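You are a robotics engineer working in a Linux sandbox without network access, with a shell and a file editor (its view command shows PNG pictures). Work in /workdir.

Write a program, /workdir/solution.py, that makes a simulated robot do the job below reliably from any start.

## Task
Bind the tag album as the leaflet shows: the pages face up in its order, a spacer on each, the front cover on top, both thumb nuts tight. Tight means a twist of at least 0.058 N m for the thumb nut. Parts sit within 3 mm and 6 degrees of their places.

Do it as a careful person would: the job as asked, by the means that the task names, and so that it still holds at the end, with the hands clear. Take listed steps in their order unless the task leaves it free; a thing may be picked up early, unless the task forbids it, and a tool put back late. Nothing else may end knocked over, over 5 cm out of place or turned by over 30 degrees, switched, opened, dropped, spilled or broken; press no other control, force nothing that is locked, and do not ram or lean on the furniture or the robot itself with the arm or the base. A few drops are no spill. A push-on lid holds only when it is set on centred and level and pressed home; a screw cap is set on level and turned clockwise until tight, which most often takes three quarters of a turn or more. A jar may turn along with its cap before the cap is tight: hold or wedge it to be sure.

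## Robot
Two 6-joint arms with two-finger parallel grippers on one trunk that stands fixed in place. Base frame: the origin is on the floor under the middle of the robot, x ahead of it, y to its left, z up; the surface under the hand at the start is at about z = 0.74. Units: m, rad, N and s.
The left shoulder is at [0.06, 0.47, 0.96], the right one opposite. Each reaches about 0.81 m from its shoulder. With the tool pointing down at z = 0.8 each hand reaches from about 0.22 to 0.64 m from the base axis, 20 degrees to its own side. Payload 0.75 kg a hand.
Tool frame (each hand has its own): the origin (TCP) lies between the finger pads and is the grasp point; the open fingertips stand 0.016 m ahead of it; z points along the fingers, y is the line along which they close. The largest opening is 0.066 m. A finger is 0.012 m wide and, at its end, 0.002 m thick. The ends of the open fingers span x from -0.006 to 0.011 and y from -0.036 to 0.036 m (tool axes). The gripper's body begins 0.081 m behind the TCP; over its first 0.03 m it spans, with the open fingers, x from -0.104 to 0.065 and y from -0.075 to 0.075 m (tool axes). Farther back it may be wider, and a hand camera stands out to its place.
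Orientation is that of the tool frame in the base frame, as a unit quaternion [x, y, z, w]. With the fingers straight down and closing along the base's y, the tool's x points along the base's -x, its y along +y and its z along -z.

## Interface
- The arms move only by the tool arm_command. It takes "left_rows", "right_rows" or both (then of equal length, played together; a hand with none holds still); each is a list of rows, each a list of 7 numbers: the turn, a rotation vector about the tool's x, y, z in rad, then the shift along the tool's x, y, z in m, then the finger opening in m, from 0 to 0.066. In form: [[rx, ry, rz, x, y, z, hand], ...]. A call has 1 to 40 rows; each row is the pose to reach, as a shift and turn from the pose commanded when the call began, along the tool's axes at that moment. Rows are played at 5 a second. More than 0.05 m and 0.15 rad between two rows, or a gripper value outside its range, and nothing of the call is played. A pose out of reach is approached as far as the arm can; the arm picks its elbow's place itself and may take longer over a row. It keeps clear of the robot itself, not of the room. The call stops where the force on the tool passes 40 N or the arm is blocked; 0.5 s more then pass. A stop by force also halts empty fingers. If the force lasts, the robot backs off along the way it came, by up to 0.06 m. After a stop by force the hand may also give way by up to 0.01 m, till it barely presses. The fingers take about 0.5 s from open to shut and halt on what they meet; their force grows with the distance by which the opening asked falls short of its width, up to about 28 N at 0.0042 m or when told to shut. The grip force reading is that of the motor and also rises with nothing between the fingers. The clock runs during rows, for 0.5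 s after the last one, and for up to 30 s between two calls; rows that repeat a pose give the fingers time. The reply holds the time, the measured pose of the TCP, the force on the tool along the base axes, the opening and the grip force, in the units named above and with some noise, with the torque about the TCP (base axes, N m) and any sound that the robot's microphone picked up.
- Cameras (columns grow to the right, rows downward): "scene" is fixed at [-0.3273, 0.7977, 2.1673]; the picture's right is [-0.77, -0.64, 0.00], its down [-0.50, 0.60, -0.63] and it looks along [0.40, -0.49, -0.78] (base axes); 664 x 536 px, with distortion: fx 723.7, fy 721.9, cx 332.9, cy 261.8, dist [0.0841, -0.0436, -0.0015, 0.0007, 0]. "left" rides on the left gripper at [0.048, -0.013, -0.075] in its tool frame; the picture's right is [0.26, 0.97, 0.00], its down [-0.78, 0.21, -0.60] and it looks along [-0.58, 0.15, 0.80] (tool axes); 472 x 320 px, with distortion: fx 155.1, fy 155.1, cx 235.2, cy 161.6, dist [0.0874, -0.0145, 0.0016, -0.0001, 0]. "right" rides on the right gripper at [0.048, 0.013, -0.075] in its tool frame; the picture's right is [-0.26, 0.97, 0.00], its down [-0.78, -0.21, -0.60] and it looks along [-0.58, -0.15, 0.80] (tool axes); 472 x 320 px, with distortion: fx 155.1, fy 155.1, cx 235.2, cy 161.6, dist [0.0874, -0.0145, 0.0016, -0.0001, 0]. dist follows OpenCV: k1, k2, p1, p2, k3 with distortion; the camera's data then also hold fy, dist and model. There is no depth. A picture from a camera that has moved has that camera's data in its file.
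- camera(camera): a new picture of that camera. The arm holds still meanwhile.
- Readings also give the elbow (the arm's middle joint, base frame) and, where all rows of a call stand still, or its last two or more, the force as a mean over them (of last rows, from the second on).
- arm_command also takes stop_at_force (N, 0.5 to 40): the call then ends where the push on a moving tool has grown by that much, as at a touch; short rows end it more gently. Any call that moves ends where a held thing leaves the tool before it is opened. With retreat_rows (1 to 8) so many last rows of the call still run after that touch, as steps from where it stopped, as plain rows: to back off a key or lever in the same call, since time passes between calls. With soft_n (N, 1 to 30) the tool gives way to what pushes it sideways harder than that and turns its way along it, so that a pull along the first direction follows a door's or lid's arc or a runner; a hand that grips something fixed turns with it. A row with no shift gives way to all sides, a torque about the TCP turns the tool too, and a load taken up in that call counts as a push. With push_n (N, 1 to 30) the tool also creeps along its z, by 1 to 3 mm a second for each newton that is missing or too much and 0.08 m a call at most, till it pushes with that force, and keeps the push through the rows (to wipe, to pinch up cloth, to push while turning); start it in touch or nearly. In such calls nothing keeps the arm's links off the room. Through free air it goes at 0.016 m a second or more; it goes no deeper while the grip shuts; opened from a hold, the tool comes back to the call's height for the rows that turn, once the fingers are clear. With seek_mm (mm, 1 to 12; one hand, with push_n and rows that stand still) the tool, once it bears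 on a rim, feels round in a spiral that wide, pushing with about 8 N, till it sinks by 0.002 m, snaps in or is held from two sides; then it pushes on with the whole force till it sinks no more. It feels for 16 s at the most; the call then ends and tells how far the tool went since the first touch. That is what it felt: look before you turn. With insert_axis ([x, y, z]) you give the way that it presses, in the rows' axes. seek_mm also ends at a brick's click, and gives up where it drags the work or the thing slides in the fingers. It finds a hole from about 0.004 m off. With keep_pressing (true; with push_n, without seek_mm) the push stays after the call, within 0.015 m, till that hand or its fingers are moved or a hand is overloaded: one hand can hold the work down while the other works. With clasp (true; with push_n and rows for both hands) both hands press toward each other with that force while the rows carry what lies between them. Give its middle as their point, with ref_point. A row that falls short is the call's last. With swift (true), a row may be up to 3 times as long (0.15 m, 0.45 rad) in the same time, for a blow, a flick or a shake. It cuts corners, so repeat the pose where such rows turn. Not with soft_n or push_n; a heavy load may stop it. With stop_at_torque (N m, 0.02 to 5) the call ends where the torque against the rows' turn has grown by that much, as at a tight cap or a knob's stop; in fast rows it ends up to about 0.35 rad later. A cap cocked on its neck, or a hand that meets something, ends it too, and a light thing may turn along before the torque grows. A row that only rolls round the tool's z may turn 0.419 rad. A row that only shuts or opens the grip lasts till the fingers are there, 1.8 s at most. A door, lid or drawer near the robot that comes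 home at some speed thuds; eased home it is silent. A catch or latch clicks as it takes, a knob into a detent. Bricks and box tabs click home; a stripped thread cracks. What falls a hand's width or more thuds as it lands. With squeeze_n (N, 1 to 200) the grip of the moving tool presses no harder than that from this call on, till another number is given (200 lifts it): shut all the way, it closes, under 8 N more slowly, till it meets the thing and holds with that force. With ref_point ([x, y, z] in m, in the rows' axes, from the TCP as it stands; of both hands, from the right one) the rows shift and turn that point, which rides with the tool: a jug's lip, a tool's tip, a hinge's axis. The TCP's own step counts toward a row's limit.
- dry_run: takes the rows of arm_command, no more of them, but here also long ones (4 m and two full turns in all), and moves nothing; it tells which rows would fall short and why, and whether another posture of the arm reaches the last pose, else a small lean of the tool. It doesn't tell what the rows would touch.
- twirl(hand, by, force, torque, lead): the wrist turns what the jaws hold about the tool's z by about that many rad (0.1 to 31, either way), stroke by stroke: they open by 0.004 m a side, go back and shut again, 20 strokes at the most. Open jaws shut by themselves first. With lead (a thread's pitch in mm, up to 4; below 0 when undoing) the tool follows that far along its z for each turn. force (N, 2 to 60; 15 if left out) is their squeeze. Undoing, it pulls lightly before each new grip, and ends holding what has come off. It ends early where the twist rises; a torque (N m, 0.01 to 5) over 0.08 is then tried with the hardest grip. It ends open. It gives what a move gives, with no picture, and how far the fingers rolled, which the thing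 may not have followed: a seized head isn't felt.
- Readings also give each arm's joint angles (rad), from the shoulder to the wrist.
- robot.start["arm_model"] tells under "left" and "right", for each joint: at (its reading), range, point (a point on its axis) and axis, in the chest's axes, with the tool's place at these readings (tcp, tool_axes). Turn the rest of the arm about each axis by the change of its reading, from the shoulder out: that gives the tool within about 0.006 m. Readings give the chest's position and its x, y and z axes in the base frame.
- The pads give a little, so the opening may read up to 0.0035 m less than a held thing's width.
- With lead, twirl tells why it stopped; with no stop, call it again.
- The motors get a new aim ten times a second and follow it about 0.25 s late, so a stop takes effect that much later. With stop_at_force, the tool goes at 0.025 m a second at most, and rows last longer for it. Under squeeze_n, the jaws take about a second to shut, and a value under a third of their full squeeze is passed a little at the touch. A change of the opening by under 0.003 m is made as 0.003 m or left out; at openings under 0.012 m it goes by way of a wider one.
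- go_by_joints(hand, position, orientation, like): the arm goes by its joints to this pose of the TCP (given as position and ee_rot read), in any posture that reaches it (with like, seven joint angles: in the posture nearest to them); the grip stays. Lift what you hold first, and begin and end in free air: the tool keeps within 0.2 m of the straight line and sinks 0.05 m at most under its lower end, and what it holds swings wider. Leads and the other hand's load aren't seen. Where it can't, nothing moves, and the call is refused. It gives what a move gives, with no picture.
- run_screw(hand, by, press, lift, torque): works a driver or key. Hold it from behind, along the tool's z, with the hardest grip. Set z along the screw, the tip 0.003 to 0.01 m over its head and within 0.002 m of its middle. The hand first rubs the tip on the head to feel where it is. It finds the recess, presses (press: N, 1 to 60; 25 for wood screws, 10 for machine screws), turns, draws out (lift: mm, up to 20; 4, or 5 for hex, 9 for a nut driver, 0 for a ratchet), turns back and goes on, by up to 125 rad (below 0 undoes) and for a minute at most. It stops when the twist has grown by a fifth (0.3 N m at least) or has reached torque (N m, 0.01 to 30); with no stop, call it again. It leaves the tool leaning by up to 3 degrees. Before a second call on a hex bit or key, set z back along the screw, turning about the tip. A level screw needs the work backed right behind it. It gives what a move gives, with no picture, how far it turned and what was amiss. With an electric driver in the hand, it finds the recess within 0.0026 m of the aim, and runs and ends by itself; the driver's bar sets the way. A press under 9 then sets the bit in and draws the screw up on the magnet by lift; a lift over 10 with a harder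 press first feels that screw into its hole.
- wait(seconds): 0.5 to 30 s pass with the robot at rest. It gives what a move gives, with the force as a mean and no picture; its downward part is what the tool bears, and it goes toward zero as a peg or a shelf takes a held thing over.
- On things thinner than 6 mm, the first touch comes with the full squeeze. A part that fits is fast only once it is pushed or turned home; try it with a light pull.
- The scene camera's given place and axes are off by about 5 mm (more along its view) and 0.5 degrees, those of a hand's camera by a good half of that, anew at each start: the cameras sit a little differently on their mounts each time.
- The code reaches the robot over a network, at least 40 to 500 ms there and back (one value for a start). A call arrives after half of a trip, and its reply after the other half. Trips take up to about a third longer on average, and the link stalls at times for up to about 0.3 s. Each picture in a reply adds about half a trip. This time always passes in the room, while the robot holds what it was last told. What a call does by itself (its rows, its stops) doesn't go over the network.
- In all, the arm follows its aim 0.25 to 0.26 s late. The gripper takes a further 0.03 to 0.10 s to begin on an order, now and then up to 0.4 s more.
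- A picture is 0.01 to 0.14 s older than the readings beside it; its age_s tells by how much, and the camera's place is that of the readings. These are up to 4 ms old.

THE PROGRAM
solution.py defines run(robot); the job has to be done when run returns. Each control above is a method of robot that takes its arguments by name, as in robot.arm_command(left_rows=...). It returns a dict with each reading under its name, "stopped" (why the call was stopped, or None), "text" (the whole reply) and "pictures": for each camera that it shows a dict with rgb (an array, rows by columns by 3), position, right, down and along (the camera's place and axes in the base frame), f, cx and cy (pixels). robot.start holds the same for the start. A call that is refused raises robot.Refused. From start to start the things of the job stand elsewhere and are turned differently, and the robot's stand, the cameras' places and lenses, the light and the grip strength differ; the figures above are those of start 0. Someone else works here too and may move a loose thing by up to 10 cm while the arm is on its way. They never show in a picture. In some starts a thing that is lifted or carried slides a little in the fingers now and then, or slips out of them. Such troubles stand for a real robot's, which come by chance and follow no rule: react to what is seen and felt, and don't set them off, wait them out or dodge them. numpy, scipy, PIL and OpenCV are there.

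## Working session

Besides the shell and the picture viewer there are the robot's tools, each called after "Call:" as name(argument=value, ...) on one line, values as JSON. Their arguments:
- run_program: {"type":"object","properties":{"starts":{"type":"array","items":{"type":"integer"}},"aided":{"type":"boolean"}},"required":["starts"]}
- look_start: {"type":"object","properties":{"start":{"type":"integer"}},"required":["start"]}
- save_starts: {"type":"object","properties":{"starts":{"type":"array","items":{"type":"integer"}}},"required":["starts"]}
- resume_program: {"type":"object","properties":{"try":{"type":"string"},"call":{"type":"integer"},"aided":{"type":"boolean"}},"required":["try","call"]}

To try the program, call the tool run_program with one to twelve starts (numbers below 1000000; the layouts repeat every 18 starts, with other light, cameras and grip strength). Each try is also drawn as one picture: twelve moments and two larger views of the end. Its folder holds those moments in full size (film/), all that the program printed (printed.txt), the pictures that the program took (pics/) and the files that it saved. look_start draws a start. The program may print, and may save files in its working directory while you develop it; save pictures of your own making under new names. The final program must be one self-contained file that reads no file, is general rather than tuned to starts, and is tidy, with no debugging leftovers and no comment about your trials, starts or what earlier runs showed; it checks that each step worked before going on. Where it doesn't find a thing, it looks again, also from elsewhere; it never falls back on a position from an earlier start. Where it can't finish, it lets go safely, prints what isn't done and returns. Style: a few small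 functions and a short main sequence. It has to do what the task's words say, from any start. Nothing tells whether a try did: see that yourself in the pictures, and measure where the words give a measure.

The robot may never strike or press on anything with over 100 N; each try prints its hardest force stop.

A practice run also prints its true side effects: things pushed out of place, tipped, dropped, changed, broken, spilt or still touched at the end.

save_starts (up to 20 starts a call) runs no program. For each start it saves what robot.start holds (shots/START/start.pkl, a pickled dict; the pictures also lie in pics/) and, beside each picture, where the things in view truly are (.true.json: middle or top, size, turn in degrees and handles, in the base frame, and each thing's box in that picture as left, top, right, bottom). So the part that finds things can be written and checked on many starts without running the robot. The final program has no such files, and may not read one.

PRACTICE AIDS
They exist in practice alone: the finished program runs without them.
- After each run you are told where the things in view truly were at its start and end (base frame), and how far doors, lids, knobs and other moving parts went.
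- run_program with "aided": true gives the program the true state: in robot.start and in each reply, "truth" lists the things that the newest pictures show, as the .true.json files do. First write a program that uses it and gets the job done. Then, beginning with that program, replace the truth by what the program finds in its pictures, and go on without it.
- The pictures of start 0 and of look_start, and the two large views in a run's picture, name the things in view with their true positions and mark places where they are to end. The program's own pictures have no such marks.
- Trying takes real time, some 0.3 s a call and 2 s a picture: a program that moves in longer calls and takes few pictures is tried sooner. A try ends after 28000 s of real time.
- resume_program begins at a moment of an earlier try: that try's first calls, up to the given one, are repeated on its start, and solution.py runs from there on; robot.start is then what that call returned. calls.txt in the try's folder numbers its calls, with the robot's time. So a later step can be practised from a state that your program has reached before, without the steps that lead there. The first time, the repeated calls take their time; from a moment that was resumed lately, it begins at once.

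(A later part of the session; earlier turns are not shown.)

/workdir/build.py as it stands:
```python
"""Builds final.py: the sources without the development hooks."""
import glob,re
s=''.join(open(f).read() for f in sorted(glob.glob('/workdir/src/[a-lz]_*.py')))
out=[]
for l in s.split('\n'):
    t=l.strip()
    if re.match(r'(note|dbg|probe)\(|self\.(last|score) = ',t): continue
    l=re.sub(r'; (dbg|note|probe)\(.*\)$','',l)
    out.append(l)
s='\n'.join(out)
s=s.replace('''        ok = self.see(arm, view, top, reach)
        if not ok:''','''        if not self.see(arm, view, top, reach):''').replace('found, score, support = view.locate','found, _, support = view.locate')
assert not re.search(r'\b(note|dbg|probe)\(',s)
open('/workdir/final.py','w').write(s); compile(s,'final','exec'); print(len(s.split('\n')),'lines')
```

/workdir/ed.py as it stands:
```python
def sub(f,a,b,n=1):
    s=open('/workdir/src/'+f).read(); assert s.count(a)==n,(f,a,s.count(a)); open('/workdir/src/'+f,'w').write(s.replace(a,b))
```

```bash
cd /workdir && ls && cat src/h_bind.py
```

```text
R.txt
__pycache__
ba.pkl
ba.py
build.py
cases.pkl
col.pkl
ctl.py
dbg.py
dev.py
ds.py
ed.py
ev.sh
ev2.sh
exp1.py
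exp2.py
exp3.py
face.pkl
final.py
final_045.py
finds.pkl
fv.py
kin.py
lib.py
lib0.py
main_dev.py
mk.sh
mont.py
nutlooks.pkl
nuts.pkl
pics
plot.py
runs
shots
solution.py
src
src_035
src_043
src_048
src_056
start0
strokes.pkl
sv.pkl
t1.py
t1.txt
t10.py
t11.py
t12.py
t13.py
t14.py
t15.py
t16.py
t17.py
t18.py
t19.py
t2.py
t20.py
t21.py
t22.py
t23.py
t24.py
t25.py
t26.py
t27.py
t28.py
t29.py
t3.py
t30.py
t31.py
t32.py
t33.py
t34.py
t35.py
t36.py
t37.py
t38.py
t39.py
t4.py
t40.py
t41.py
t42.py
t43.py
t44.py
t45.py
t46.py
t47.py
t48.py
t49.py
t5.py
t50.py
t51.py
t52.py
t53.py
t54.py
t55.py
t56.py
t57.py
t58.py
t59.py
t6.py
t60.py
t61.py
t62.py
t63.py
t64.py
t65.py
t66.py
t67.py
t68.py
t69.py
t7.py
t70.py
t71.py
t72.py
t73.py
t74.py
t8.py
t9.py
tv.sh
v
v1.py
vis0.py


# ---------------------------------------------------------------- binding

FENCE = hold_at(0.125, -0.003, -0.5, 0.42, -0.009)
STROKE = np.pi / 2
LEANS = (0, 0.15, 0.3)


def on_nut(y, turn):
    """Tool pose round a nut, turned from the middle of a stroke, where the fingers stand clear of the other post."""
    return hold_at(0, 0.043, turn - np.pi / 2, y=y, pad=MM)


def handy(world, T, lean):
    """Whether the helper has the album's free end and the worker its spine, both leaning by that much."""
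    jobs = [(world.helper, FENCE), (world.helper, hold_at(0, 0.003, 0, lean))]
    jobs += [(world.worker, hold_at(0.025 + ASIDE, 0.003, 0, -lean))]
    jobs += [(world.worker, tool) for y in (-0.02, 0.02) for tool in (hold_at(0, 0.04, 0, y=y), on_nut(y, 0))]
    return heading(T) > 0 and all(reaches(arm, T @ tool) for arm, tool in jobs)


def roomy(world, T):
    """Whether the fingers that will steady an album at this pose stand clear of the boards."""
    tips = np.concatenate([finger[:4] for finger in fingers(OPEN)])
    return apart(carry(T @ FENCE, tips) * (1, 1, 0), world.boards, 0.022)


def work_site(world):
    """The handy place that the album is most easily brought to."""
    for lean in LEANS:
        for spot in islice(spots(world, world.album, np.arange(0.7, 1.8, 0.2), (0.3, -0.02, 1.5)), 100):
            if roomy(world, spot) and all(handy(world, pose((0.005, y, 0)) @ spot, lean) for y in (-0.005, 0.005)):
                return spot
    raise Trouble("there is no room to work on the album")


def lay_out(world, leans=LEANS):
    """Brings the album to where both hands can work on it, unless they can with one of these leans."""
    album = world.album
    for _ in range(5):
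        if album.pose is None:
            find(world, album)
        if any(handy(world, album.pose, lean) for lean in leans):
            return
        site = work_site(world)
        note('site', twist(site))
        arm, _ = fetch(world, album, site, False)
        set_down(world, arm, album, site)
        leans = LEANS
        if album.pose is not None and not look(world, arm, album):
            find(world, album)
    raise Trouble("the album cannot be brought within reach")


def aim_at_posts(world, arm, thing, seat):
    """Holds a thing beside the posts and measures both in one picture. Tells whether both are there."""
    seen = True
    for _ in range(5):
        before, close = world.album.pose, seen
        height, distance, reach = (0.008, ASIDE, 0.012) if close else (0.03, 0.028, 0.025)
        aim = aside(before @ up(height) @ seat @ inv(arm.held()), distance)
        if arm.eased(aim) is None:
            return False
        if norm(arm.hand()[:2, 3] - aim[:2, 3]) > 0.03:
            arm.move(up(0.015) @ aim)
        arm.move(aim, pace=0.01)
        view = world.view(arm)
        if not in_hand(arm, view, thing):
            return False
        seen = world.see_album(arm, view, reach)
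        note('album moved', seen, twist(inv(before) @ world.album.pose) * 1e3)
        settled = norm(twist(inv(aim) @ arm.hand())[:3]) + norm(twist(inv(before) @ world.album.pose)[:3]) < 0.006
        if seen == close and (settled or not seen):
            break
    return seen


def sunk(world, arm, thing, goal, depth):
    """Sinks a held part that far over the posts. Tells whether a picture then shows it there."""
    held, doubt = arm.held(), 0.0025 if thing.shape in (SPACER, NUT) else 0.0012
    arm.glide(goal, held, depth, 1.1 * MM)
    if not in_hand(arm, world.view(arm), thing):
        return False
    note('depth', depth * 1e3, arm.miss(goal, arm.held()) * 1e3, twist(inv(held) @ arm.held()) * 1e3)
    return arm.miss(goal, arm.held())[2] < doubt - depth and norm(twist(inv(held) @ arm.held())[3:]) < 0.4


def lower(world, arm, thing, goal):
    """Takes a held part from above the posts' tips to its rest. One that catches bends the grip and is eased back."""
    top, unbent = world.stack[-1], arm.load
    tips = -carry(inv(arm.held()), TIPS)[2] - thing.shape.thick
    gap = POST - top.height - max(0.5 * MM, tips + 0.002 - SPACER.thick * (top.shape is SPACER))

    def slide(*depths):
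        arm.load = unbent
        for depth in depths:
            arm.move(up(-depth) @ goal @ inv(arm.held()), pace=0.004)
        note('low', depths[-1] * 1e3, arm.miss(goal, arm.held()) * 1e3)
        return arm.miss(goal, arm.held())[2] < 0.005 - depths[-1]

    arm.move(up(0.01) @ goal @ inv(arm.held()), pace=0.01)
    if sunk(world, arm, thing, goal, 0.003) and sunk(world, arm, thing, goal, 0.0065 if thing.shape is NUT else 0.008):
        if thing.shape is NUT:
            arm.glide(goal, arm.held(), 0.011)
            note('home', arm.miss(goal, arm.held()) * 1e3)
            return True
        for _ in range(4):
            if sunk(world, arm, thing, goal, min(gap, 0.017)) and (gap < 0.017 or slide(*np.unique([min(gap, 0.032), gap]))):
                return True
            note('EASE BACK')
            slide(0.005)
            if not in_hand(arm, world.view(arm), thing):
                break
    note('PULL OUT')
    slide(-0.014)
    return False


def thread(world, arm, thing, seat):
    """Puts a held part over the posts and lowers it. Tells whether it is on them."""
    with suppress(Trouble):
        for _ in range(8):
            if not aim_at_posts(world, arm, thing, seat):
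                break
            if lower(world, arm, thing, world.album.pose @ seat):
                return True
    return False


def put_on(world, thing, y, height):
    """Fetches a part and leaves it on the posts. If that fails, it goes back and the album is sought anew."""
    for _ in range(5):
        arm, turn = fetch(world, thing, world.album.pose @ pose((0, y, height)), True)
        if thread(world, arm, thing, pose((0, y, POST + thing.shape.thick)) @ turn):
            let_go(arm, 0.027 if thing.shape is NUT else OPEN)
            return arm
        note('NOT THREADED', thing.name)
        set_down(world, arm, *arm.taken)
        find(world, world.album)
        lay_out(world)
    raise Trouble(f"the {thing.name} does not go on")


def inspect(world, arm):
    """Looks at the album from where the hand is, and if need be from over its spine. Tells whether it is as expected."""
    for x, z in ((None, None), (0.03, 0.1), (0.05, 0.075)):
        tool = arm.hand() if x is None else world.album.pose @ hold_at(x, z)
        if arm.plan(tool) is not None:
            arm.move(tool)
            if look(world, arm, world.album):
                return True
    return False


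def add_layer(world, thing):
    album = world.album
    for _ in range(3):
        lay_out(world)
        height = world.stack[-1].height + thing.shape.thick
        arm = put_on(world, thing, 0, height)
        thing.base, thing.below, thing.height = album, world.top_leaf(), height
        world.stack.append(thing)
        if inspect(world, arm):
            return
        note('NOT SEATED', thing.name)
        thing.base, thing.below, thing.height = world.stack.pop(), None, 0.0
    raise Trouble(f"the {thing.name} does not lie on the stack")


# ---------------------------------------------------------------- the nuts

TIGHT = 0.085  # the 0.058 N m asked for and a margin, over and above the wrist's own friction
SNUG = pose((-0.005, 0.007, 0)) @ FENCE


def fence(world, arm):
    """Stands a finger on the table against the album's free end, so that the album cannot turn along with a nut."""
    album = world.album
    make_way(world, arm)
    arm.grip = OPEN
    arm.move(album.pose @ hold_at(0.075, 0.075, -0.5, 0.25))
    if not look(world, arm, album):
        return False
    for height in (0.06, 0.016):
        arm.move(up(height) @ album.pose @ FENCE)
    arm.glide(album.pose, inv(SNUG), MM)
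    arm.relax()
    note('fence', arm.miss(album.pose, inv(SNUG)) * 1e3)
    return arm.miss(album.pose, inv(SNUG))[2] < BOARD - TABLE + 0.004


def on_flats(arm):
    return 0.0145 < arm.width < 0.02


def turn_nut(arm, step):
    """Turns the gripped nut on. Gives its twist, beyond what the wrist commonly reads when turning."""
    arm.command([(0, 0, step, 0, 0, 0)])
    arm.twists.append(-arm.forward(arm.q)[:3, 2] @ arm.reading("ft_torque"))
    return arm.twists[-1] - np.clip(np.median(arm.twists), 0.02, 0.05)


def stroke(arm):
    """One grip's turn. Where the nut resists, short steps measure its twist. Gives the angle and whether it is tight."""
    angle = 0.0
    while angle < STROKE - 0.1 and on_flats(arm):
        twists = [turn_nut(arm, 0.16)]
        while len(twists) < 4 and np.mean(twists) > 0.6 * TIGHT:
            twists.append(turn_nut(arm, 0.04))
        angle += 0.12 + 0.04 * len(twists)
        if len(twists) == 4 and np.mean(twists) >= TIGHT and on_flats(arm):
            return angle, True
    return angle, False


def screw_down(world, y):
    """Turns a nut stroke by stroke. Gives the angle that the fingers have turned if it has become tight."""
    arm, start, total = world.worker, world.album.pose @ on_nut(y, STROKE / 2), 0.0
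    for _ in range(45):
        back = twist(inv(arm.hand()) @ start)
        arm.command([(0, 0, back[5] * share, *0.4 * back[:3]) for share in np.linspace(0, 1, 6)])
        arm.fingers_to(0.0, 25)
        if not total and MM < arm.width < 0.007:
            world.bare.insert(0, y)
        note('grip', n := len(arm.twists), w := arm.width, arm.reading('grasp_force'))
        angle, tight = stroke(arm)
        total, lost = total + angle, not on_flats(arm)
        note('stroke', round(np.degrees(total)), back[:3] * 1e3, w * 1e3, arm.width * 1e3, np.array(arm.twists[n:] + [0]))
        arm.fingers_to(0.027); probe(arm, 0, len(arm.twists) - n > 12 or tight or lost or total < 2)
        if tight or lost:
            return total if tight else None
    return None


def tighten(world, y):
    """One hand keeps the album from turning while the other screws down the nut on a post."""
    album, helper, worker, angle = world.album, world.helper, world.worker, None
    if not inspect(world, worker):
        find(world, album)
    lay_out(world)
    if fence(world, helper):
        worker.grip = 0.027
        if close_in(world, worker, album, on_nut(y, -STROKE / 2), (0.06, 0.022)):
            worker.relax(); probe(worker, 0, True)
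            angle = screw_down(world, y)
        rise(worker, 0.86)
        for shift in ((0.006, -0.012, 0.004), (0.02, 0, 0.02)):
            helper.move(pose(carry(flat(yaw=heading(album.pose)), np.array(shift))) @ helper.hand())
    park(helper)
    note('tighten', y, angle)
    return angle


def fasten(world, nut):
    y = world.bare[0]
    for _ in range(6):
        if y in world.bare:
            put_on(world, nut, y, POST + 0.007)
            world.bare.remove(y)
        if tighten(world, y):
            return
    raise Trouble("a thumb nut is not tight")


def even_up(world):
    """Each nut presses the stack away from under the other, so they take turns till both are tight at once."""
    y, firm = -0.017, 0
    for _ in range(12):
        angle = tighten(world, y)
        if angle:
            y, firm = -y, firm + 1 if angle < STROKE / 2 else 0
        if firm == 2:
            return
    raise Trouble("the thumb nuts do not stay tight")


def withdraw(world):
    """Puts back whatever is still held and takes both hands clear."""
    for arm in world.arms:
        with suppress(Trouble, world.robot.Refused):
            if arm.load is not None:
                set_down(world, arm, *arm.taken)
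            arm.fingers_to(OPEN)
            park(arm)
```

```bash
cd /workdir && python3 - <<'E'
from ed import sub
sub('h_bind.py', "TIGHT = 0.085 ", "TIGHT = 0.09 ")
E
sh mk.sh; python3 build.py; wc -l final.py; sed -n 1,420p final.py
```

```text
1247 lines
1246 final.py
from contextlib import suppress
from itertools import chain, islice, product

import cv2
import numpy as np
from numpy.linalg import inv, norm
from scipy.linalg import expm
from scipy.ndimage import map_coordinates
from scipy.spatial import ConvexHull
from scipy.spatial.transform import Rotation

MM = 0.001
TABLE, BOARD, RISER = 0.740, 0.748, 0.756


# ---------------------------------------------------------------- geometry

def pose(shift=(0, 0, 0), turn=(0, 0, 0)):
    T = np.eye(4)
    T[:3, :3] = cv2.Rodrigues(np.array(turn, float))[0]
    T[:3, 3] = shift
    return T


def flat(x=0.0, y=0.0, z=0.0, yaw=0.0):
    return pose((x, y, z), (0, 0, yaw))


def up(height):
    return pose((0, 0, height))


def nudge(step):
    """The screw motion with these rates of shift and turn."""
    return expm(np.r_[np.c_[np.cross(np.eye(3), step[3:]), step[:3]], np.zeros((1, 4))])


def twist(T):
    return np.r_[T[:3, 3], Rotation.from_matrix(T[:3, :3]).as_rotvec()]


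def carry(T, points):
    return points @ T[:3, :3].T + T[:3, 3]


def heading(T):
    return np.arctan2(T[1, 0], T[0, 0])


def slope(function, size, step=1e-5):
    """Value and numerical Jacobian of a function at zero."""
    value = function(np.zeros(size))
    return value, np.stack([(function(d) - value) / step for d in np.eye(size) * step], -1)


def block(x0, x1, half_width, depth=0.0):
    return np.array([(x, y, z) for x in (x0, x1) for y in (-half_width, half_width) for z in (0, -depth)]) * MM


def lathe(y, *rings):
    angles = np.arange(24) * np.pi / 12
    return np.array([(r * np.cos(a), y + r * np.sin(a), z) for r, z in rings for a in angles]) * MM


# ---------------------------------------------------------------- the parts

class Shape:
    """A part's frame lies on its top face between the holes, with x towards the free end."""

    def __init__(self, body, label=None, holes=True):
        self.body, self.label = body, label
        self.middle = np.r_[body.mean(0)[:2], 0]
        self.radius = norm(body[:, :2] - self.middle[:2], axis=1).max()
        self.thick = -body[:, 2].min()
        gaps = [lathe(y, (3.5, 0), (3.5, -self.thick / MM)) for y in (-17, 17) if holes] + ([] if label is None else [label])
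        self.pieces = [(body, 1)] + [(gap, -1) for gap in gaps]


PAGE = Shape(block(-10, 116, 29, 2.25), block(14, 76, 23.1))
FRONT = Shape(block(-10, 125, 29, 3), block(17, 122, 26.1))
BACK = Shape(block(-10, 125, 29, 3), block(19.2, 121.1, 24.9), holes=False)
SPACER = Shape(block(-9, 9, 29, 5))
NUT = Shape(lathe(0, (6.5, 0), (9, -3), (9, -13.5)), holes=False)
POST = 0.051
BOOK = block(-13, 128, 32, 62) + (0, 0, 0.059)
FINGER = np.array([(8.8, 0, 15.7), (8.8, 1.5, 15.7), (-1.15, 0, 15.7), (-1.15, 1.5, 15.7),
                   (14.9, 0, -14), (14.9, 13.7, -14), (-11.15, 2.6, -14), (-11.15, 13.7, -14)]) * MM
TIPS = np.array([3, 0, 15.7]) * MM
PALM = np.array(list(product(np.linspace(-104, 65, 9), np.linspace(-75, 75, 7), [-75]))) * MM

# log(red / green), log(blue / green), log brightness over the surroundings
COLOURS = {"pink": (0.33, 0.03, 0.15), "yellow": (0.15, -0.68, 0.03), "green": (-0.16, -0.24, -0.03),
           "blue": (-0.16, 0.15, 0.04), "purple": (0.20, 0.26, 0.05), "teal": (-0.33, -0.04, -0.2),
           "brown": (0.29, -0.18, -0.46), "brass": (0.30, -0.88, -0.45), "white": (0.04, -0.10, 0.3),
           "board": (0.15, -0.28, 0.15), "table": (0.26, -0.38, -0.05), "black": (0.1, -0.1, -1.6)}


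def post(y, height):
    """What shows of a post above a stack of that height, in the back cover's frame."""
    return lathe(y / MM, (1.7, POST / MM), (2.5, POST / MM - 0.8), (2.5, max(height / MM, 30))), 1


# ---------------------------------------------------------------- pictures

ROUGH = np.diag([0.005, 0.005, 0.003, 0.02, 0.02, 0.06]) ** 2
REACHES = (4, 3, 2, 2), (9, 6, 4, 2, 2)  # how many pixels off an edge is sought, round by round


def fingers(opening):
    return [(FINGER + (0, opening / 2, 0)) * (1, side, 1) for side in (-1, 1)]


class View:
    """One picture of a hand's camera. Poses given to it are in the camera's frame."""

    def __init__(self, shot):
        self.shot, self.screens = shot, []
        rgb = np.asarray(shot["rgb"], np.float32)
        self.light = (rgb / 255) ** 2.2
        light = np.log(cv2.GaussianBlur(rgb, (0, 0), 0.6) + 8)
        bright = light.mean(-1)
        lit = (bright > 4.0).astype(np.float32)
        around = cv2.blur(bright * lit + 0.005, (91, 91)) / cv2.blur(lit + 0.001, (91, 91))
        look = np.stack([light[..., 0] - light[..., 1], light[..., 2] - light[..., 1], bright - around], -1)
        scale = np.float32((0.09, 0.1, 0.3))
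        odds = np.float32(list(COLOURS.values())) / scale
        odds = np.moveaxis(look / scale @ odds.T - (odds ** 2).sum(1) / 2, -1, 0)
        odds = np.exp(odds - odds.max(0))
        self.maps = dict(zip(COLOURS, odds / odds.sum(0)))
        self.maps["nut"] = self.maps["yellow"] = self.maps["yellow"] + self.maps["brass"]
        self.maps["nut or cover"] = self.maps["nut"] + self.maps["teal"]  # here a nut on a cover does not stand out

    def pixels(self, points):
        depth = np.maximum(points[..., 2], 1e-3)
        x, y = points[..., 0] / depth, points[..., 1] / depth
        k1, k2, p1, p2, k3 = self.shot["dist"]
        r = np.minimum(x * x + y * y, 4.0)
        grow = 1 + r * (k1 + r * (k2 + r * k3))
        return np.stack([self.shot["f"] * (x * grow + 2 * p1 * x * y + p2 * (r + 2 * x * x)) + self.shot["cx"],
                         self.shot["fy"] * (y * grow + p1 * (r + 2 * y * y) + 2 * p2 * x * y) + self.shot["cy"]], -1)

    def screen(self, corners):
        """Notes a convex body that hides what lies behind it."""
        if corners[:, 2].min() > 0:
            self.screens.append(ConvexHull(corners[:, :2] / corners[:, 2:]).equations)

    def shows(self, points, margin=3):
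        rays = points / np.maximum(points[..., 2:], 1e-3)
        at = self.pixels(points)
        free = ((at > margin) & (at < np.array(self.light.shape[1::-1]) - margin)).all(-1)
        for sides in self.screens:
            free &= (rays @ sides.T).max(-1) > margin / self.shot["f"]
        return free

    def sample(self, image, at):
        if image.ndim == 3:
            return np.stack([self.sample(image[..., c], at) for c in range(3)], -1)
        return map_coordinates(image, (at[..., 1], at[..., 0]), order=1, mode="nearest")

    def outline(self, T, piece, sense):
        """Points on the outline of a convex piece, their pixels, and the normals that lead off the part."""
        corners = carry(T, piece)
        rays = corners[:, :2] / np.maximum(corners[:, 2:], 1e-3)
        ring = cv2.convexHull(rays.astype(np.float32), returnPoints=False)[:, 0]
        ring = np.r_[ring, ring[0]]
        length = np.r_[0, np.cumsum(norm(np.diff(rays[ring], axis=0), axis=1))] * self.shot["f"]
        marks = np.linspace(0, length[-1], int(np.clip(length[-1] / 2.5, 8, 160)), endpoint=False)
        points = np.stack([np.interp(marks + np.c_[[-1.5, 0, 1.5]], length, piece[ring, i], period=length[-1])
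                           for i in range(3)], -1)
        before, at, after = self.pixels(carry(T, points))
        along = after - before
        smooth = norm(along, axis=1) > 0.92 * (norm(at - before, axis=1) + norm(after - at, axis=1))
        normals = sense * along[:, ::-1] * (1, -1) / (norm(along, axis=1)[:, None] + 1e-9)
        points = points[1]
        if sense < 0:  # what shows through a hole is bounded by the rims opposite to its outer outline
            points[:, 2] = piece[:, 2].min() - points[:, 2]
        keep = smooth & self.shows(carry(T, points))
        return points[keep], self.pixels(carry(T, points[keep])), normals[keep]

    def edges(self, at, normals, colour, reach):
        """How far along each normal the part's colour ends, and whether there is a clear edge."""
        steps = np.arange(-reach - 2, reach + 2.1, 0.5)
        line = at[:, None] + normals[:, None] * steps[:, None]
        aside = normals[:, None, ::-1] * (0.7, -0.7)
        light = (self.sample(self.light, line + aside) + self.sample(self.light, line - aside)) / 2
        like = self.sample(self.maps[colour], line)
        if colour == "nut":  # its top glares, and its flanks are as dark as its shadow
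            light = np.dstack([light ** 0.45, 0.07 * like])
        jump = norm(light[:, 5:-1] - light[:, 1:-5], axis=-1)
        inner = jump[:, 1:-1]
        contrast = inner / np.sqrt((light[:, 6:-2, :3] + light[:, 2:-6, :3]).mean(-1) + 1e-3)
        worth = np.sqrt(contrast) * (0.3 + np.maximum(like[:, :-8] - like[:, 8:], -0.25))
        worth *= (inner >= jump[:, :-2]) * (inner >= jump[:, 2:]) * np.exp(-0.5 * (steps[4:-4] / reach) ** 2)
        rows, best = np.arange(len(at)), worth.argmax(1)
        a, b, c = (jump[rows, best + k] for k in range(3))
        offset = steps[4:-4][best] + 0.25 * (c - a) / np.maximum(2 * b - a - c, 1e-6)
        return offset, (worth[rows, best] > 0) & (contrast[rows, best] > 0.055)

    def fit(self, T, pieces, colour, prior, spread, reaches=REACHES[0]):
        """Lays outlines on the picture's edges. Gives the pose, what the edges alone tell, and their support."""
        for reach in reaches:
            points, at, normals = (np.concatenate(p) for p in zip(*(self.outline(T, *piece) for piece in pieces)))
            if len(points) < 8:
                return None
            offset, clear = self.edges(at, normals, colour, reach)
            J = slope(lambda d: (self.pixels(carry(T @ nudge(d), points)) * normals).sum(1), 6)[1]
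            step, firm = np.zeros(6), inv(spread)
            for scale in (reach, reach / 2, reach / 4, reach / 4):
                weight = clear / (1 + ((offset - J @ step) / scale) ** 2) / 0.7 ** 2
                known, pull = J.T @ (J * weight[:, None]), J.T @ (weight * offset)
                step = np.linalg.solve(known + firm, pull + firm @ twist(inv(T) @ prior))
            T = T @ nudge(step)
        good = clear & (np.abs(offset - J @ step) < 0.9)
        return T, known, pull - known @ step, good.mean()

    def locate(self, T, thing, reach, swing, thorough=False):
        """A thing's pose close to a guess, and how well its colour and its edges bear that out."""
        shift, score = match([(self, T)], thing.shape, thing.colour, reach, swing)
        rival = match([(self, T @ shift)], thing.shape, thing.below.colour, 0.002, 0)[1] if thing.below else 0
        if score < max(2 * rival, 0.08 * in_sight(self, T, thing.shape)):
            return None, score, 0.0
        shifts = [shift, flat()] + [flat(x, y) for x, y in product((-0.005, 0, 0.005), repeat=2) if (x or y) and thorough]
        found, support = self.best_fit([T @ shift for shift in shifts], thing.shape, thing.colour, ROUGH)
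        return found, score, support

    def best_fit(self, starts, shape, colour, spread):
        """The best supported fit from several starting poses, the likeliest first, and its support."""
        best = (None, 0.0)
        for T, reaches in ((T, reaches) for T in starts for reaches in REACHES[:1 if shape is NUT else 2]):
            found = self.fit(T, shape.pieces, colour, T, spread, reaches)
            if found and found[3] > 1.08 * best[1]:
                best = (found[0], found[3])
            if best[1] > 0.85:
                break
        return best


def in_sight(view, T, shape):
    """The share of a shape that a picture shows from close enough."""
    points = carry(T, shape.middle + (shape.body - shape.middle) * np.linspace(0.2, 1, 5)[:, None, None])
    return view.shows(points).mean() if points[..., 2].min() > 0.01 and points[..., 2].mean() < 0.33 else 0.0


def match(sights, shape, colour, reach, swing, taken=()):
    """The shift (within reach along x and y) and turn (within swing) that best lay a shape on its colour.

    Each sight is a picture with the same unshifted pose as it lies before that camera. Taken are bodies,
    in that pose's frame, that account for the colour where they lie.
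    """
    cell = max(np.max(reach) / 250, shape.radius / 50, 0.7 * MM)
    size, span = int((shape.radius + 5 * MM) / cell), (np.ones(2) * reach / cell).astype(int)
    x, y = np.meshgrid(*(np.arange(-size - n, size + n + 1) * cell for n in span))
    plane, total, weights = np.stack([x, y, 0 * x], -1), 0, 1e-6
    for view, T in sights:
        points = carry(T, plane + shape.middle - (0, 0, shape.thick / 2))
        like = view.maps[colour] - (0 if shape.label is None else 0.5 * view.maps["white"])
        weight = view.shows(points, 1) / norm(points, axis=-1) ** 4
        total, weights = total + weight * view.sample(like, view.pixels(points)), weights + weight
    like, window = (total / weights).astype(np.float32), plane[span[1]:-span[1], span[0]:-span[0]]
    for body in taken:
        corners = cv2.convexHull(((body - shape.middle)[:, :2] / cell + span + size).round().astype(np.int32))
        cv2.fillConvexPoly(like, corners, 0)
        cv2.polylines(like, [corners], True, 0, int(0.008 / cell))
    steps = 0 if shape is NUT else int(swing * shape.radius / (2 * cell))
    best = (-np.inf,)
    for yaw in np.arange(-steps, steps + 1) * swing / max(steps, 1):
        scores = cv2.matchTemplate(like, stencil(shape, carry(flat(yaw=-yaw), window)), cv2.TM_CCORR)
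        _, score, _, place = cv2.minMaxLoc(scores)
        best = max(best, (score, *(place - span) * cell, yaw))
    score, dx, dy, yaw = best
    return pose(shape.middle) @ flat(dx, dy, 0, yaw) @ pose(-shape.middle), score


def stencil(shape, points):
    """Weights that favour a shape's face and count against its label and its surroundings."""
    def beyond(box):
        return (np.abs(points + shape.middle - box.mean(0)) - np.ptp(box, axis=0) / 2)[..., :2].max(-1)

    out = norm(points, axis=-1) - shape.radius if shape is NUT else beyond(shape.body)
    against = [(out > MM) & (out < 5 * MM)] + ([] if shape.label is None else [beyond(shape.label) < 0])
    face = (out < 0) & (shape.label is None or beyond(shape.label) > 3.2 * MM)
    return (face / face.sum() - sum(a / a.sum() for a in against) / len(against)).astype(np.float32)


# ---------------------------------------------------------------- the arms

JOINTS, STEERING = [0, 1, 3, 4, 5, 6], [0, 1, 4, 5]
DROOP = np.array([0, -12, 4, 0, -4, 0]) * 1e-3
FRICTION = np.array([2.5, 17, 8.5, 3, 3.5, 3.5]) * 1e-3
DOWN = np.diag([-1.0, 1, -1, 1])
OPEN, TRUNK = 0.066, 0.14
# errors of an arm: joint zeros, sag under its weight, local remainder, camera mount
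ERRORS = np.r_[0.02, 0.02, 0.02, 0.04, 0.04, 0.05, 0.04, 0.04, 0.05, [0.0012] * 3, [0.005] * 3, [0.004] * 3, [0.005] * 3]
LOCAL = slice(9, 15)


class Trouble(Exception):
    """A step that cannot be done."""


class Arm:
    """Joint readings on one side, true poses on the other, and the errors that lie between them."""

    def __init__(self, robot, side, errors):
        self.robot, self.side, self.errors = robot, side, errors
        start, model = robot.start, robot.start["arm_model"][side]
        self.rest, self.limits, self.axes, self.points = (np.array(model[key])[JOINTS]
                                                          for key in ("at", "range", "axis", "point"))
        self.points += start["chest position"]
        self.axes /= norm(self.axes, axis=1)[:, None]
        self.tool = pose(np.add(model["tcp"], start["chest position"]),
                         Rotation.from_matrix(np.transpose(model["tool_axes"])).as_rotvec())
        self.lead, self.friction, self.grip, self.load, self.twists = DROOP.copy(), FRICTION.copy(), OPEN, None, []
        self.read(start)
        shot = start["pictures"][side]
        lens = pose(shot["position"], Rotation.from_matrix(np.c_[shot["right"], shot["down"], shot["along"]]).as_rotvec())
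        self.lens = inv(self.forward(self.q)) @ lens

    def forward(self, q):
        T = np.eye(4)
        for axis, point, angle in zip(self.axes, self.points, q - self.rest):
            joint = pose(turn=axis * angle)
            joint[:3, 3] = point - joint[:3, :3] @ point
            T = T @ joint
        return T @ self.tool

    def hand(self, q=None, errors=None):
        """True pose of the tool."""
        q, e = self.q if q is None else q, self.errors if errors is None else errors
        upper, fore, tool = np.sin(np.cumsum(q[[1, 2, 4]]) + (0.2, 0, 0)) * (0.3, 0.3, 0.2)
        bend = e[:6].copy()
        bend[[1, 2, 4]] += e[6:9] * (upper + 0.6 * fore + 0.25 * tool - 0.35, fore + 0.4 * tool - 0.25, tool)
        T = self.forward(q + bend)
        return pose(T[:3, 3] + e[9:12], e[12:15]) @ pose(-T[:3, 3]) @ T

    def mount(self, errors=None):
        e = self.errors if errors is None else errors
        return pose(e[15:18]) @ self.lens @ pose(turn=e[18:21])

    def before(self, errors=None):
        """Turns poses in the room into poses before the camera."""
        return inv(self.hand(errors=errors) @ self.mount(errors))

    def held(self):
        """Pose of the held thing in the tool's frame. It is kept as the camera saw it."""
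        return self.mount() @ self.load

    def solve(self, goal, q, model=None):
        model, q = model or self.hand, np.array(q, float)
        for _ in range(25):
            miss, J = slope(lambda d: twist(inv(goal) @ model(q + d)), 6)
            step = np.linalg.solve(J.T @ J + 1e-7 * np.eye(6), J.T @ miss)
            q -= step / max(1, 2 * np.abs(step).max())
            if np.abs(miss).max() < 1e-3:
                break
        return q

    def reading(self, key):
        return self.reply[f"{self.side}_{key}"]

    def read(self, reply):
        self.reply = reply
        told = pose(self.reading("position"), Rotation.from_quat(self.reading("ee_rot")).as_rotvec())
        self.q = self.solve(told, np.array(self.reading("joint angles"))[JOINTS], self.forward)
        self.width = self.reading("width")

    def plan(self, goal, spare=0.0):
        """Joint readings for a true pose, or None if it is out of reach or leaves less to spare at the limits."""
        wrist = carry(goal, np.array([0, 0, -0.2])) - self.points[1]
        if norm(wrist) > 0.612 - 0.06 * spare or carry(goal, PALM)[:, 0].min() < TRUNK + 0.05 * spare:
            return None
        bearing = np.arctan2(wrist[1], wrist[0]) * self.axes[0, 2]
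        seed = np.array([bearing, 0.5, 1.5, 0, 1.1, 0])
        seed[5] = -heading(inv(self.hand(seed)) @ goal)
        q = self.solve(goal, seed)
        q[5] = (q[5] + np.pi) % (2 * np.pi) - np.pi
        inside = (np.minimum(q - self.limits[:, 0], self.limits[:, 1] - q) > 0.04 + 0.4 * spare).all()
        return q if inside and q[2] > 0.35 + spare and q[4] > 0.1 + spare and norm(twist(inv(goal) @ self.hand(q))) < 1e-3 else None

    def eased(self, goal):
        """Joint readings for a true pose, with the tool leaning a little where it must, or None."""
        across = np.cross((0, 0, 1), goal[:3, 3] - self.points[1])
        tips = carry(goal, TIPS)
        for lean in (0, -0.04, 0.04, -0.08, 0.08, -0.15, 0.15):
            q = self.plan(pose(tips, lean * across / norm(across)) @ pose(-tips) @ goal)
            if q is not None:
                return q
        return None

    def command(self, rows, **options):
        reply = self.robot.arm_command(**{self.side + "_rows": [[*map(float, row), self.grip] for row in rows]}, **options)
        self.read(reply)
        return reply["stopped"]

    def drive(self, path, pace=0.004):
        """Follows joint readings. Before a joint sets off, its aim takes up the friction that it has to overcome."""
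        start, last, lead, way = self.q, self.q, self.lead, np.zeros(6)
        band = self.friction * (1, 0.4 + 0.85 * np.sin(path[-1][1] + 0.2), 1, 1, 1, 1)
        aims = [last + lead]
        for q in path:
            moving = np.abs(q - last) > 4e-4
            way = np.where(moving, np.sign(q - last), way)
            lead, before, last = np.where(moving, DROOP + way * band, lead), last, np.where(moving, q, last)
            for aim in [before + lead, last + lead][len(aims) > 1:]:
                step = twist(inv(self.forward(aims[-1])) @ self.forward(aim))
                rows = max(norm(step[:3]) / min(0.045, 1.5 * pace), norm(step[3:]) / 0.14)
                aims += list(np.linspace(aims[-1], aim, 2 + int(rows))[1:])
        aims += aims[-1:] * 2
        for first in range(0, len(aims) - 1, 30):
            base = inv(self.forward(aims[first]))
            stopped = self.command([np.roll(twist(base @ self.forward(aim)), 3) for aim in aims[first + 1:first + 31]])
            if stopped:
                self.lead = DROOP.copy()
                return stopped
        turned = (way * (self.lead - DROOP) < 0) & (np.abs(last - start) < 0.1)
        self.friction = np.clip(self.friction + 0.15 * turned * way * (last - self.q), FRICTION * 0.4, FRICTION * 1.8)
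        moved = way * (self.q - start) > 1e-3
        self.lead = np.where(moved, lead, np.clip(aims[-1] - self.q, DROOP - band, DROOP + band))
        return None
```

```bash
cd /workdir && sed -n 420,760p final.py
```

```text
    def move(self, goal, pace=0.025):
        """Takes the tool to a true pose along a straight line, slowing down towards the end."""
        here, end = self.hand()[:3, 3], self.eased(goal)
        if end is None:
            raise Trouble(f"the {self.side} hand cannot reach {goal[:3, 3].round(3)}")
        goal = self.hand(end)
        length = norm(goal[:3, 3] - here) + 1e-6
        longest, shares = min(pace / length, 0.12 / (np.abs(end - self.q).max() + 1e-6)), [1.0]
        while shares[0] > 0:
            shares.insert(0, shares[0] - min(longest, 0.003 / length + 0.7 * (1 - shares[0])))
        path = []
        for share in shares[1:]:
            q = self.q + share * (end - self.q)
            T = self.hand(q)
            T[:3, 3] = here + share * (goal[:3, 3] - here)
            path.append(self.solve(T, q))
        return self.drive(path, min(pace, 0.004 + length / 4))

    def miss(self, goal, held, q=None):
        """How far something held is from a level goal: along the room's axes, and about the vertical."""
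        T = self.hand(q) @ held
        return np.r_[T[:3, 3] - goal[:3, 3], heading(T @ inv(goal))]

    def sink(self, goal, held, depth):
        """A short step down that steers towards the line over a goal. The elbow, which sticks, is left alone."""
        miss, J = slope(lambda d: self.miss(goal, held, self.q + d), 6)
        step = np.zeros(6)
        step[STEERING] = np.linalg.solve(J[:, STEERING], -np.r_[0.65 * miss[:2], depth, 0.5 * miss[3]])
        return self.drive([self.q + step])

    def glide(self, goal, held, depth, within=0.003):
        """Sinks until something held is that far below a goal or goes no deeper. Astray, it does not pass the goal."""
        stalls = 0
        for _ in range(30):
            miss = self.miss(goal, held)
            if miss[2] < -depth or stalls > 2 or self.reading("wrist_force")[2] > 10:
                return
            if norm(miss[:2]) > within and 0 < miss[2] < 0.004:
                self.sink(goal, held, -0.004 * (miss[2] < 1.2 * MM))
            else:
                self.sink(goal, held, min(0.0025, miss[2] + depth + 0.0012))
                stalls = stalls + 1 if miss[2] - 0.5 * MM < self.miss(goal, held)[2] < 0.003 else 0

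    def relax(self):
        """Aims at the middle of the joints' dead bands, where the arm does not creep."""
        step = twist(inv(self.forward(self.q + self.lead)) @ self.forward(self.q + DROOP))
        self.command([np.roll(step, 3)] * 2)
        self.lead = DROOP.copy()

    def holding(self):
        return self.load is not None and self.width > MM

    def fingers_to(self, opening, squeeze=12):
        self.grip = opening
        self.command(np.zeros((3, 6)), squeeze_n=squeeze)


# ---------------------------------------------------------------- what is known of the room

LYING = [0.03, 0.03, 0.0003, 0.002, 0.002, 0.2]
STRAYED = [0.03, 0.03, 0.006, 0.05, 0.05, 0.2]
PLAY = np.diag([0.0006, 0.0006, 0.0006, 0.01, 0.02, 0.025]) ** 2


class Thing:
    """A part. Once on the posts, it lies at a known height over its base, the back cover, and hides the leaf below."""

    def __init__(self, name, shape, colour):
        self.name, self.shape, self.colour = name, shape, colour
        self.pose, self.slot, self.base, self.below, self.height = None, None, self, None, 0.0

    def where(self):
        return None if self.base.pose is None else self.base.pose @ up(self.height)


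class World:
    """A Kalman filter over both arms' errors and the poses of the things."""

    def __init__(self, robot, things):
        self.robot, self.things, size = robot, things, len(ERRORS)
        self.arms = [Arm(robot, side, np.zeros(size)) for side in ("left", "right")]
        self.helper, self.worker = self.arms
        self.album, self.stack, self.bare = things[0], things[:1], [-0.017, 0.017]
        self.boards, self.edge, self.leaflet = [], 0.2, 0.7
        for i, arm in enumerate(self.arms):
            arm.slot, arm.seen_from = np.arange(size) + i * size, arm.q
        for i, thing in enumerate(things):
            thing.slot = np.arange(6) + 2 * size + 6 * i
        self.forget()

    def forget(self):
        self.spread = np.diag(np.r_[ERRORS, ERRORS, np.zeros(6 * len(self.things))] ** 2)
        for thing in self.things:
            thing.pose = None

    def place(self, thing, T, doubt=LYING):
        thing.pose = T
        self.spread[thing.slot] = self.spread[:, thing.slot] = 0
        if T is not None:
            self.loosen(thing, doubt)

    def loosen(self, thing, doubt):
        """Adds doubt in a thing's own axes. It is kept in the room's, where a turn of the whole scene stays unseen."""
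        link = slope(lambda d: twist(thing.pose @ nudge(d) @ inv(thing.pose)), 6)[1] * doubt
        self.spread[np.ix_(thing.slot, thing.slot)] += link @ link.T

    def correct(self, change):
        for arm in self.arms:
            arm.errors += change[arm.slot]
        for thing in self.things:
            if thing.pose is not None:
                thing.pose = nudge(change[thing.slot]) @ thing.pose

    def loose(self):
        return [thing for thing in self.things if thing.pose is not None and thing is not self.album]

    def top_leaf(self):
        return [layer for layer in self.stack if layer.shape is not SPACER][-1]

    def view(self, arm, shot=None):
        view = View(shot or self.robot.camera(camera=arm.side)["pictures"][arm.side])
        keep, local = np.exp(-0.03 - norm(arm.q - arm.seen_from) / 0.8), arm.slot[LOCAL]
        arm.errors[LOCAL] *= keep
        self.spread[local] *= keep
        self.spread[:, local] *= keep
        self.spread[local, local] += (1 - keep ** 2) * ERRORS[LOCAL] ** 2
        arm.seen_from = arm.q
        for finger in fingers(arm.width):
            view.screen(carry(inv(arm.mount()), np.r_[finger[:4], finger[:4] + 2.2 * (finger[4:] - finger[:4])]))
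        return view

    def absorb(self, view, slots, predict, start, pieces, colour, needed, play=1e-10 * np.eye(6), **options):
        """Fits outlines near their predicted pose and, given enough support, learns from the fit."""
        def linear():
            T = predict(np.zeros(len(slots)))
            H = slope(lambda d: twist(inv(T) @ predict(d)), len(slots))[1]
            return T, H, H @ self.spread[np.ix_(slots, slots)] @ H.T + play

        prior, _, spread = linear()
        found = view.fit(start, pieces, colour, prior, spread, **options)
        if found is None or found[3] < needed:
            return False
        T, known, pull, _ = found
        done = np.zeros(len(self.spread))
        for _ in range(3):
            guess, H, spread = linear()
            link, damp = self.spread[:, slots] @ H.T, inv(np.eye(6) + known @ spread)
            change = link @ damp @ (pull + known @ (twist(inv(guess) @ T) + H @ done[slots]))
            self.correct(change - done)
            done = change
        self.spread -= link @ damp @ known @ link.T
        self.spread = (self.spread + self.spread.T) / 2
        return True

    def see_fingers(self, arm, shots):
        """The open fingers' silhouette, which all pictures share, tells how the camera sits."""
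        rgb = np.median([shot["rgb"] for shot in shots], 0)
        grey = rgb.mean(-1, keepdims=True)
        view = View(dict(shots[0], rgb=rgb * (grey > 0.6 * np.median(grey[:80]))))
        return self.absorb(view, arm.slot, lambda d: inv(arm.mount(arm.errors + d)), inv(arm.mount()),
                           [(finger, 1) for finger in fingers(arm.width)], "black", 0.4, reaches=(16, 12, 8, 4, 2, 2))

    def seen(self, arm, thing):
        """The thing's pose before the arm's camera, as a function of changes in the arm's errors and its pose."""
        def predict(d):
            return arm.before(arm.errors + d[:-6]) @ nudge(d[-6:]) @ thing.where()
        return np.r_[arm.slot, thing.base.slot], predict

    def see(self, arm, view, thing, reach=0.012, swing=0.12, steady=False):
        """Looks for a thing close to where it is thought to be. Unless steady, it may have been shifted."""
        T, shape = arm.before() @ thing.where(), thing.shape
        share = in_sight(view, T, shape)
        if share < (0.55 if steady else 0.09):
            return False
        found, _, support = view.locate(T, thing, reach, swing, not steady)
        if support < 0.55:
            return False
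        if not steady:
            shift = 0.5 * MM + norm((inv(T) @ found)[:2, 3])
            self.loosen(thing.base, [shift, shift, 0, 0, 0, 0.01 + abs(heading(inv(T) @ found))])
        options = {} if thing.base is thing else {"play": PLAY}
        return self.absorb(view, *self.seen(arm, thing), found, shape.pieces, thing.colour, 0.55, **options)

    def see_album(self, arm, view, reach=0.012):
        """The top layer tells roughly where the posts are, their own outlines tell it exactly."""
        top = self.stack[-1]
        if not self.see(arm, view, top, reach):
            return False
        if self.bare:
            self.absorb(view, *self.seen(arm, self.album), arm.before() @ self.album.pose,
                        [post(y, top.height) for y in self.bare], "brass", 0.4, reaches=(3, 2, 2))
        return True

    def search(self, sights, thing, levels, middle=(0.45, 0), reach=(0.22, 0.5), slack=0.015, doubt=LYING):
        """Looks for a thing in a whole area, in pictures given with the room as it lies before their cameras."""
        shape = thing.shape
        colour = "nut or cover" if shape is NUT or (shape is FRONT and len(self.bare) < 2) else thing.colour
        taken = [carry(other.where(), other.shape.body) for other in self.things
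                 if other.base is not thing.base and other.where() is not None
                 and (other.colour == thing.colour or {other.colour, thing.colour} == {"nut", "yellow"})]
        taken.append(block(0, 400, 800) + (self.leaflet, 0, 0))
        self.place(thing.base, None)
        for _ in range(4):
            finds = []
            for start in (flat(*middle, level + shape.thick) @ pose(-shape.middle) for level in levels):
                shift, score = match([(view, before @ start) for view, before in sights], shape, colour, reach, np.pi,
                                     [carry(inv(start), body) for body in taken])
                finds.append((score, start @ shift))
            score, T = max(finds, key=lambda find: find[0])
            if score < 0.35:
                break
            if any(in_sight(view, before @ T, shape) > 0.45 and score + view.locate(before @ T, thing, slack, 0.2)[2] > 1.25
                   for view, before in sights):
                self.place(thing.base, T @ up(-thing.height), doubt)
                return True
            taken.append(carry(T, shape.body))
        return False


# ---------------------------------------------------------------- finding the parts

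ORDER = ["pink", "yellow", "green", "blue", "purple"]
PARKED = (0.36, 0.34, 0.93, 0)
LOOKOUTS = [(0.33, 0.25, 0.92, 0), (0.47, 0.28, 0.90, 0), (0.45, 0.33, 0.90, -1.57), (0.48, 0.20, 0.89, -1.57),
            (0.42, 0.16, 0.90, 1.2), (0.41, 0.07, 0.90, 0), (0.31, 0.11, 0.90, -1.57)]


def over(arm, x, y, z, yaw):
    """A pose with the fingers down, given for the left arm and mirrored for the right."""
    side = np.sign(arm.points[0, 1])
    return flat(x, y * side, z, yaw * side) @ DOWN


def park(arm):
    rise(arm, 0.87)
    arm.move(over(arm, *PARKED), pace=0.04)


def rise(arm, height):
    here = arm.hand()
    if here[2, 3] < height - 0.005:
        arm.move(pose((0, 0, height - here[2, 3])) @ here)


def survey(world):
    """Pictures from several places teach the arms' errors; a second pass over them then finds all parts."""
    sights = []
    for arm in world.arms:
        park(arm)
    for arm in world.arms:
        for lookout in LOOKOUTS:
            arm.move(over(arm, *lookout), pace=0.04)
            sights.append((arm, arm.reply, world.robot.camera(camera=arm.side)["pictures"][arm.side]))
        park(arm)
    learn(world, sights)


def map_table(world):
    """The parts mark out the two boards, with the table's edge before them and the leaflet's drawings behind."""
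    corners = np.concatenate([carry(thing.pose, thing.shape.body) for thing in world.loose()] + [np.zeros((0, 3))])
    world.boards = [corners[side * corners[:, 1] > 0] for side in (1, -1)]
    if not all(len(board) > 7 for board in world.boards):
        raise Trouble("the parts are nowhere to be seen")
    world.edge, world.leaflet = corners[:, 0].min() - 0.02, corners[:, 0].max() + 0.055


def learn(world, sights):
    now = [arm.reply for arm in world.arms]
    pages = [thing for thing in world.things if thing.shape is PAGE]
    for wanted, reach in ((pages, 0.04), (world.things, 0.015)):
        views = []
        for arm, reply, shot in sights:
            arm.read(reply)
            views.append((world.view(arm, shot), arm.before()))
        world.forget()
        for thing in wanted:
            level = {NUT: BOARD, BACK: TABLE}.get(thing.shape, RISER)
            world.search(views, thing, [level], reach=(0.22, 0.16 if thing.shape is BACK else 0.5), slack=reach)
        for arm in world.arms:
            world.see_fingers(arm, [shot for taker, _, shot in sights if taker is arm])
        for arm, reply, shot in sights:
            arm.read(reply)
            view = world.view(arm, shot)
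            for thing in wanted:
                if thing.pose is not None:
                    world.see(arm, view, thing, reach, 0.2, steady=True)
        map_table(world)
    for arm, reply in zip(world.arms, now):
        arm.read(reply)


def find(world, thing):
    """Searches anew for a thing that is not where it was, from one lookout after another."""
    if thing is world.album:
        thing = world.top_leaf()
    last = thing.where()
    lookouts = [(arm, over(arm, *lookout)) for arm in world.arms for lookout in LOOKOUTS]
    if last is not None:
        middle = carry(last, thing.shape.middle)
        above = [flat(max(middle[0] - back, 0.26), middle[1], 0.91) @ DOWN for back in (0.04, 0.13)]
        lookouts += [(arm, tool) for arm in world.arms for tool in above if arm.plan(tool, 0.2) is not None]
        lookouts.sort(key=lambda pair: norm(carry(pair[1], np.array([-0.04, 0, 0.16])) - middle))
    thing.base.pose = None
    lying = thing.base is world.album
    levels = [TABLE + BACK.thick + thing.height - thing.shape.thick] if lying else [TABLE, BOARD, RISER]
    for arm, lookout in lookouts:
        make_way(world, arm)
        arm.grip = OPEN
        arm.move(lookout, pace=0.04)
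        view = world.view(arm)
        see_others(world, arm, view)
        if world.album.pose is not None:
            view.screen(carry(arm.before() @ world.album.pose, BOOK))
        found = world.search([(view, arm.before())], thing, levels, lookout[:2, 3], 0.22, doubt=LYING if lying else STRAYED)
        if found and world.see(arm, view, thing):
            return
        thing.base.pose = None
    raise Trouble(f"the {thing.name} is nowhere to be seen")


def make_way(world, arm):
    """Parks the other arm and lifts this one clear of everything."""
    for other in world.arms:
        if other is not arm and norm(other.hand()[:3, 3] - over(other, *PARKED)[:3, 3]) > 0.03:
            park(other)
    rise(arm, 0.84)


def see_others(world, arm, view, but=None):
    for thing in world.loose():
        if thing is not but:
            world.see(arm, view, thing, 0.005, 0.06, steady=True)


def parts():
    """All parts in the order in which they are bound."""
    things = [Thing("back cover", BACK, "teal")]
    for colour in ORDER:
        things += [Thing(colour + " page", PAGE, colour), Thing("spacer", SPACER, "brown")]
    return things + [Thing("front cover", FRONT, "teal")] + [Thing("thumb nut", NUT, "nut") for _ in range(2)]
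```

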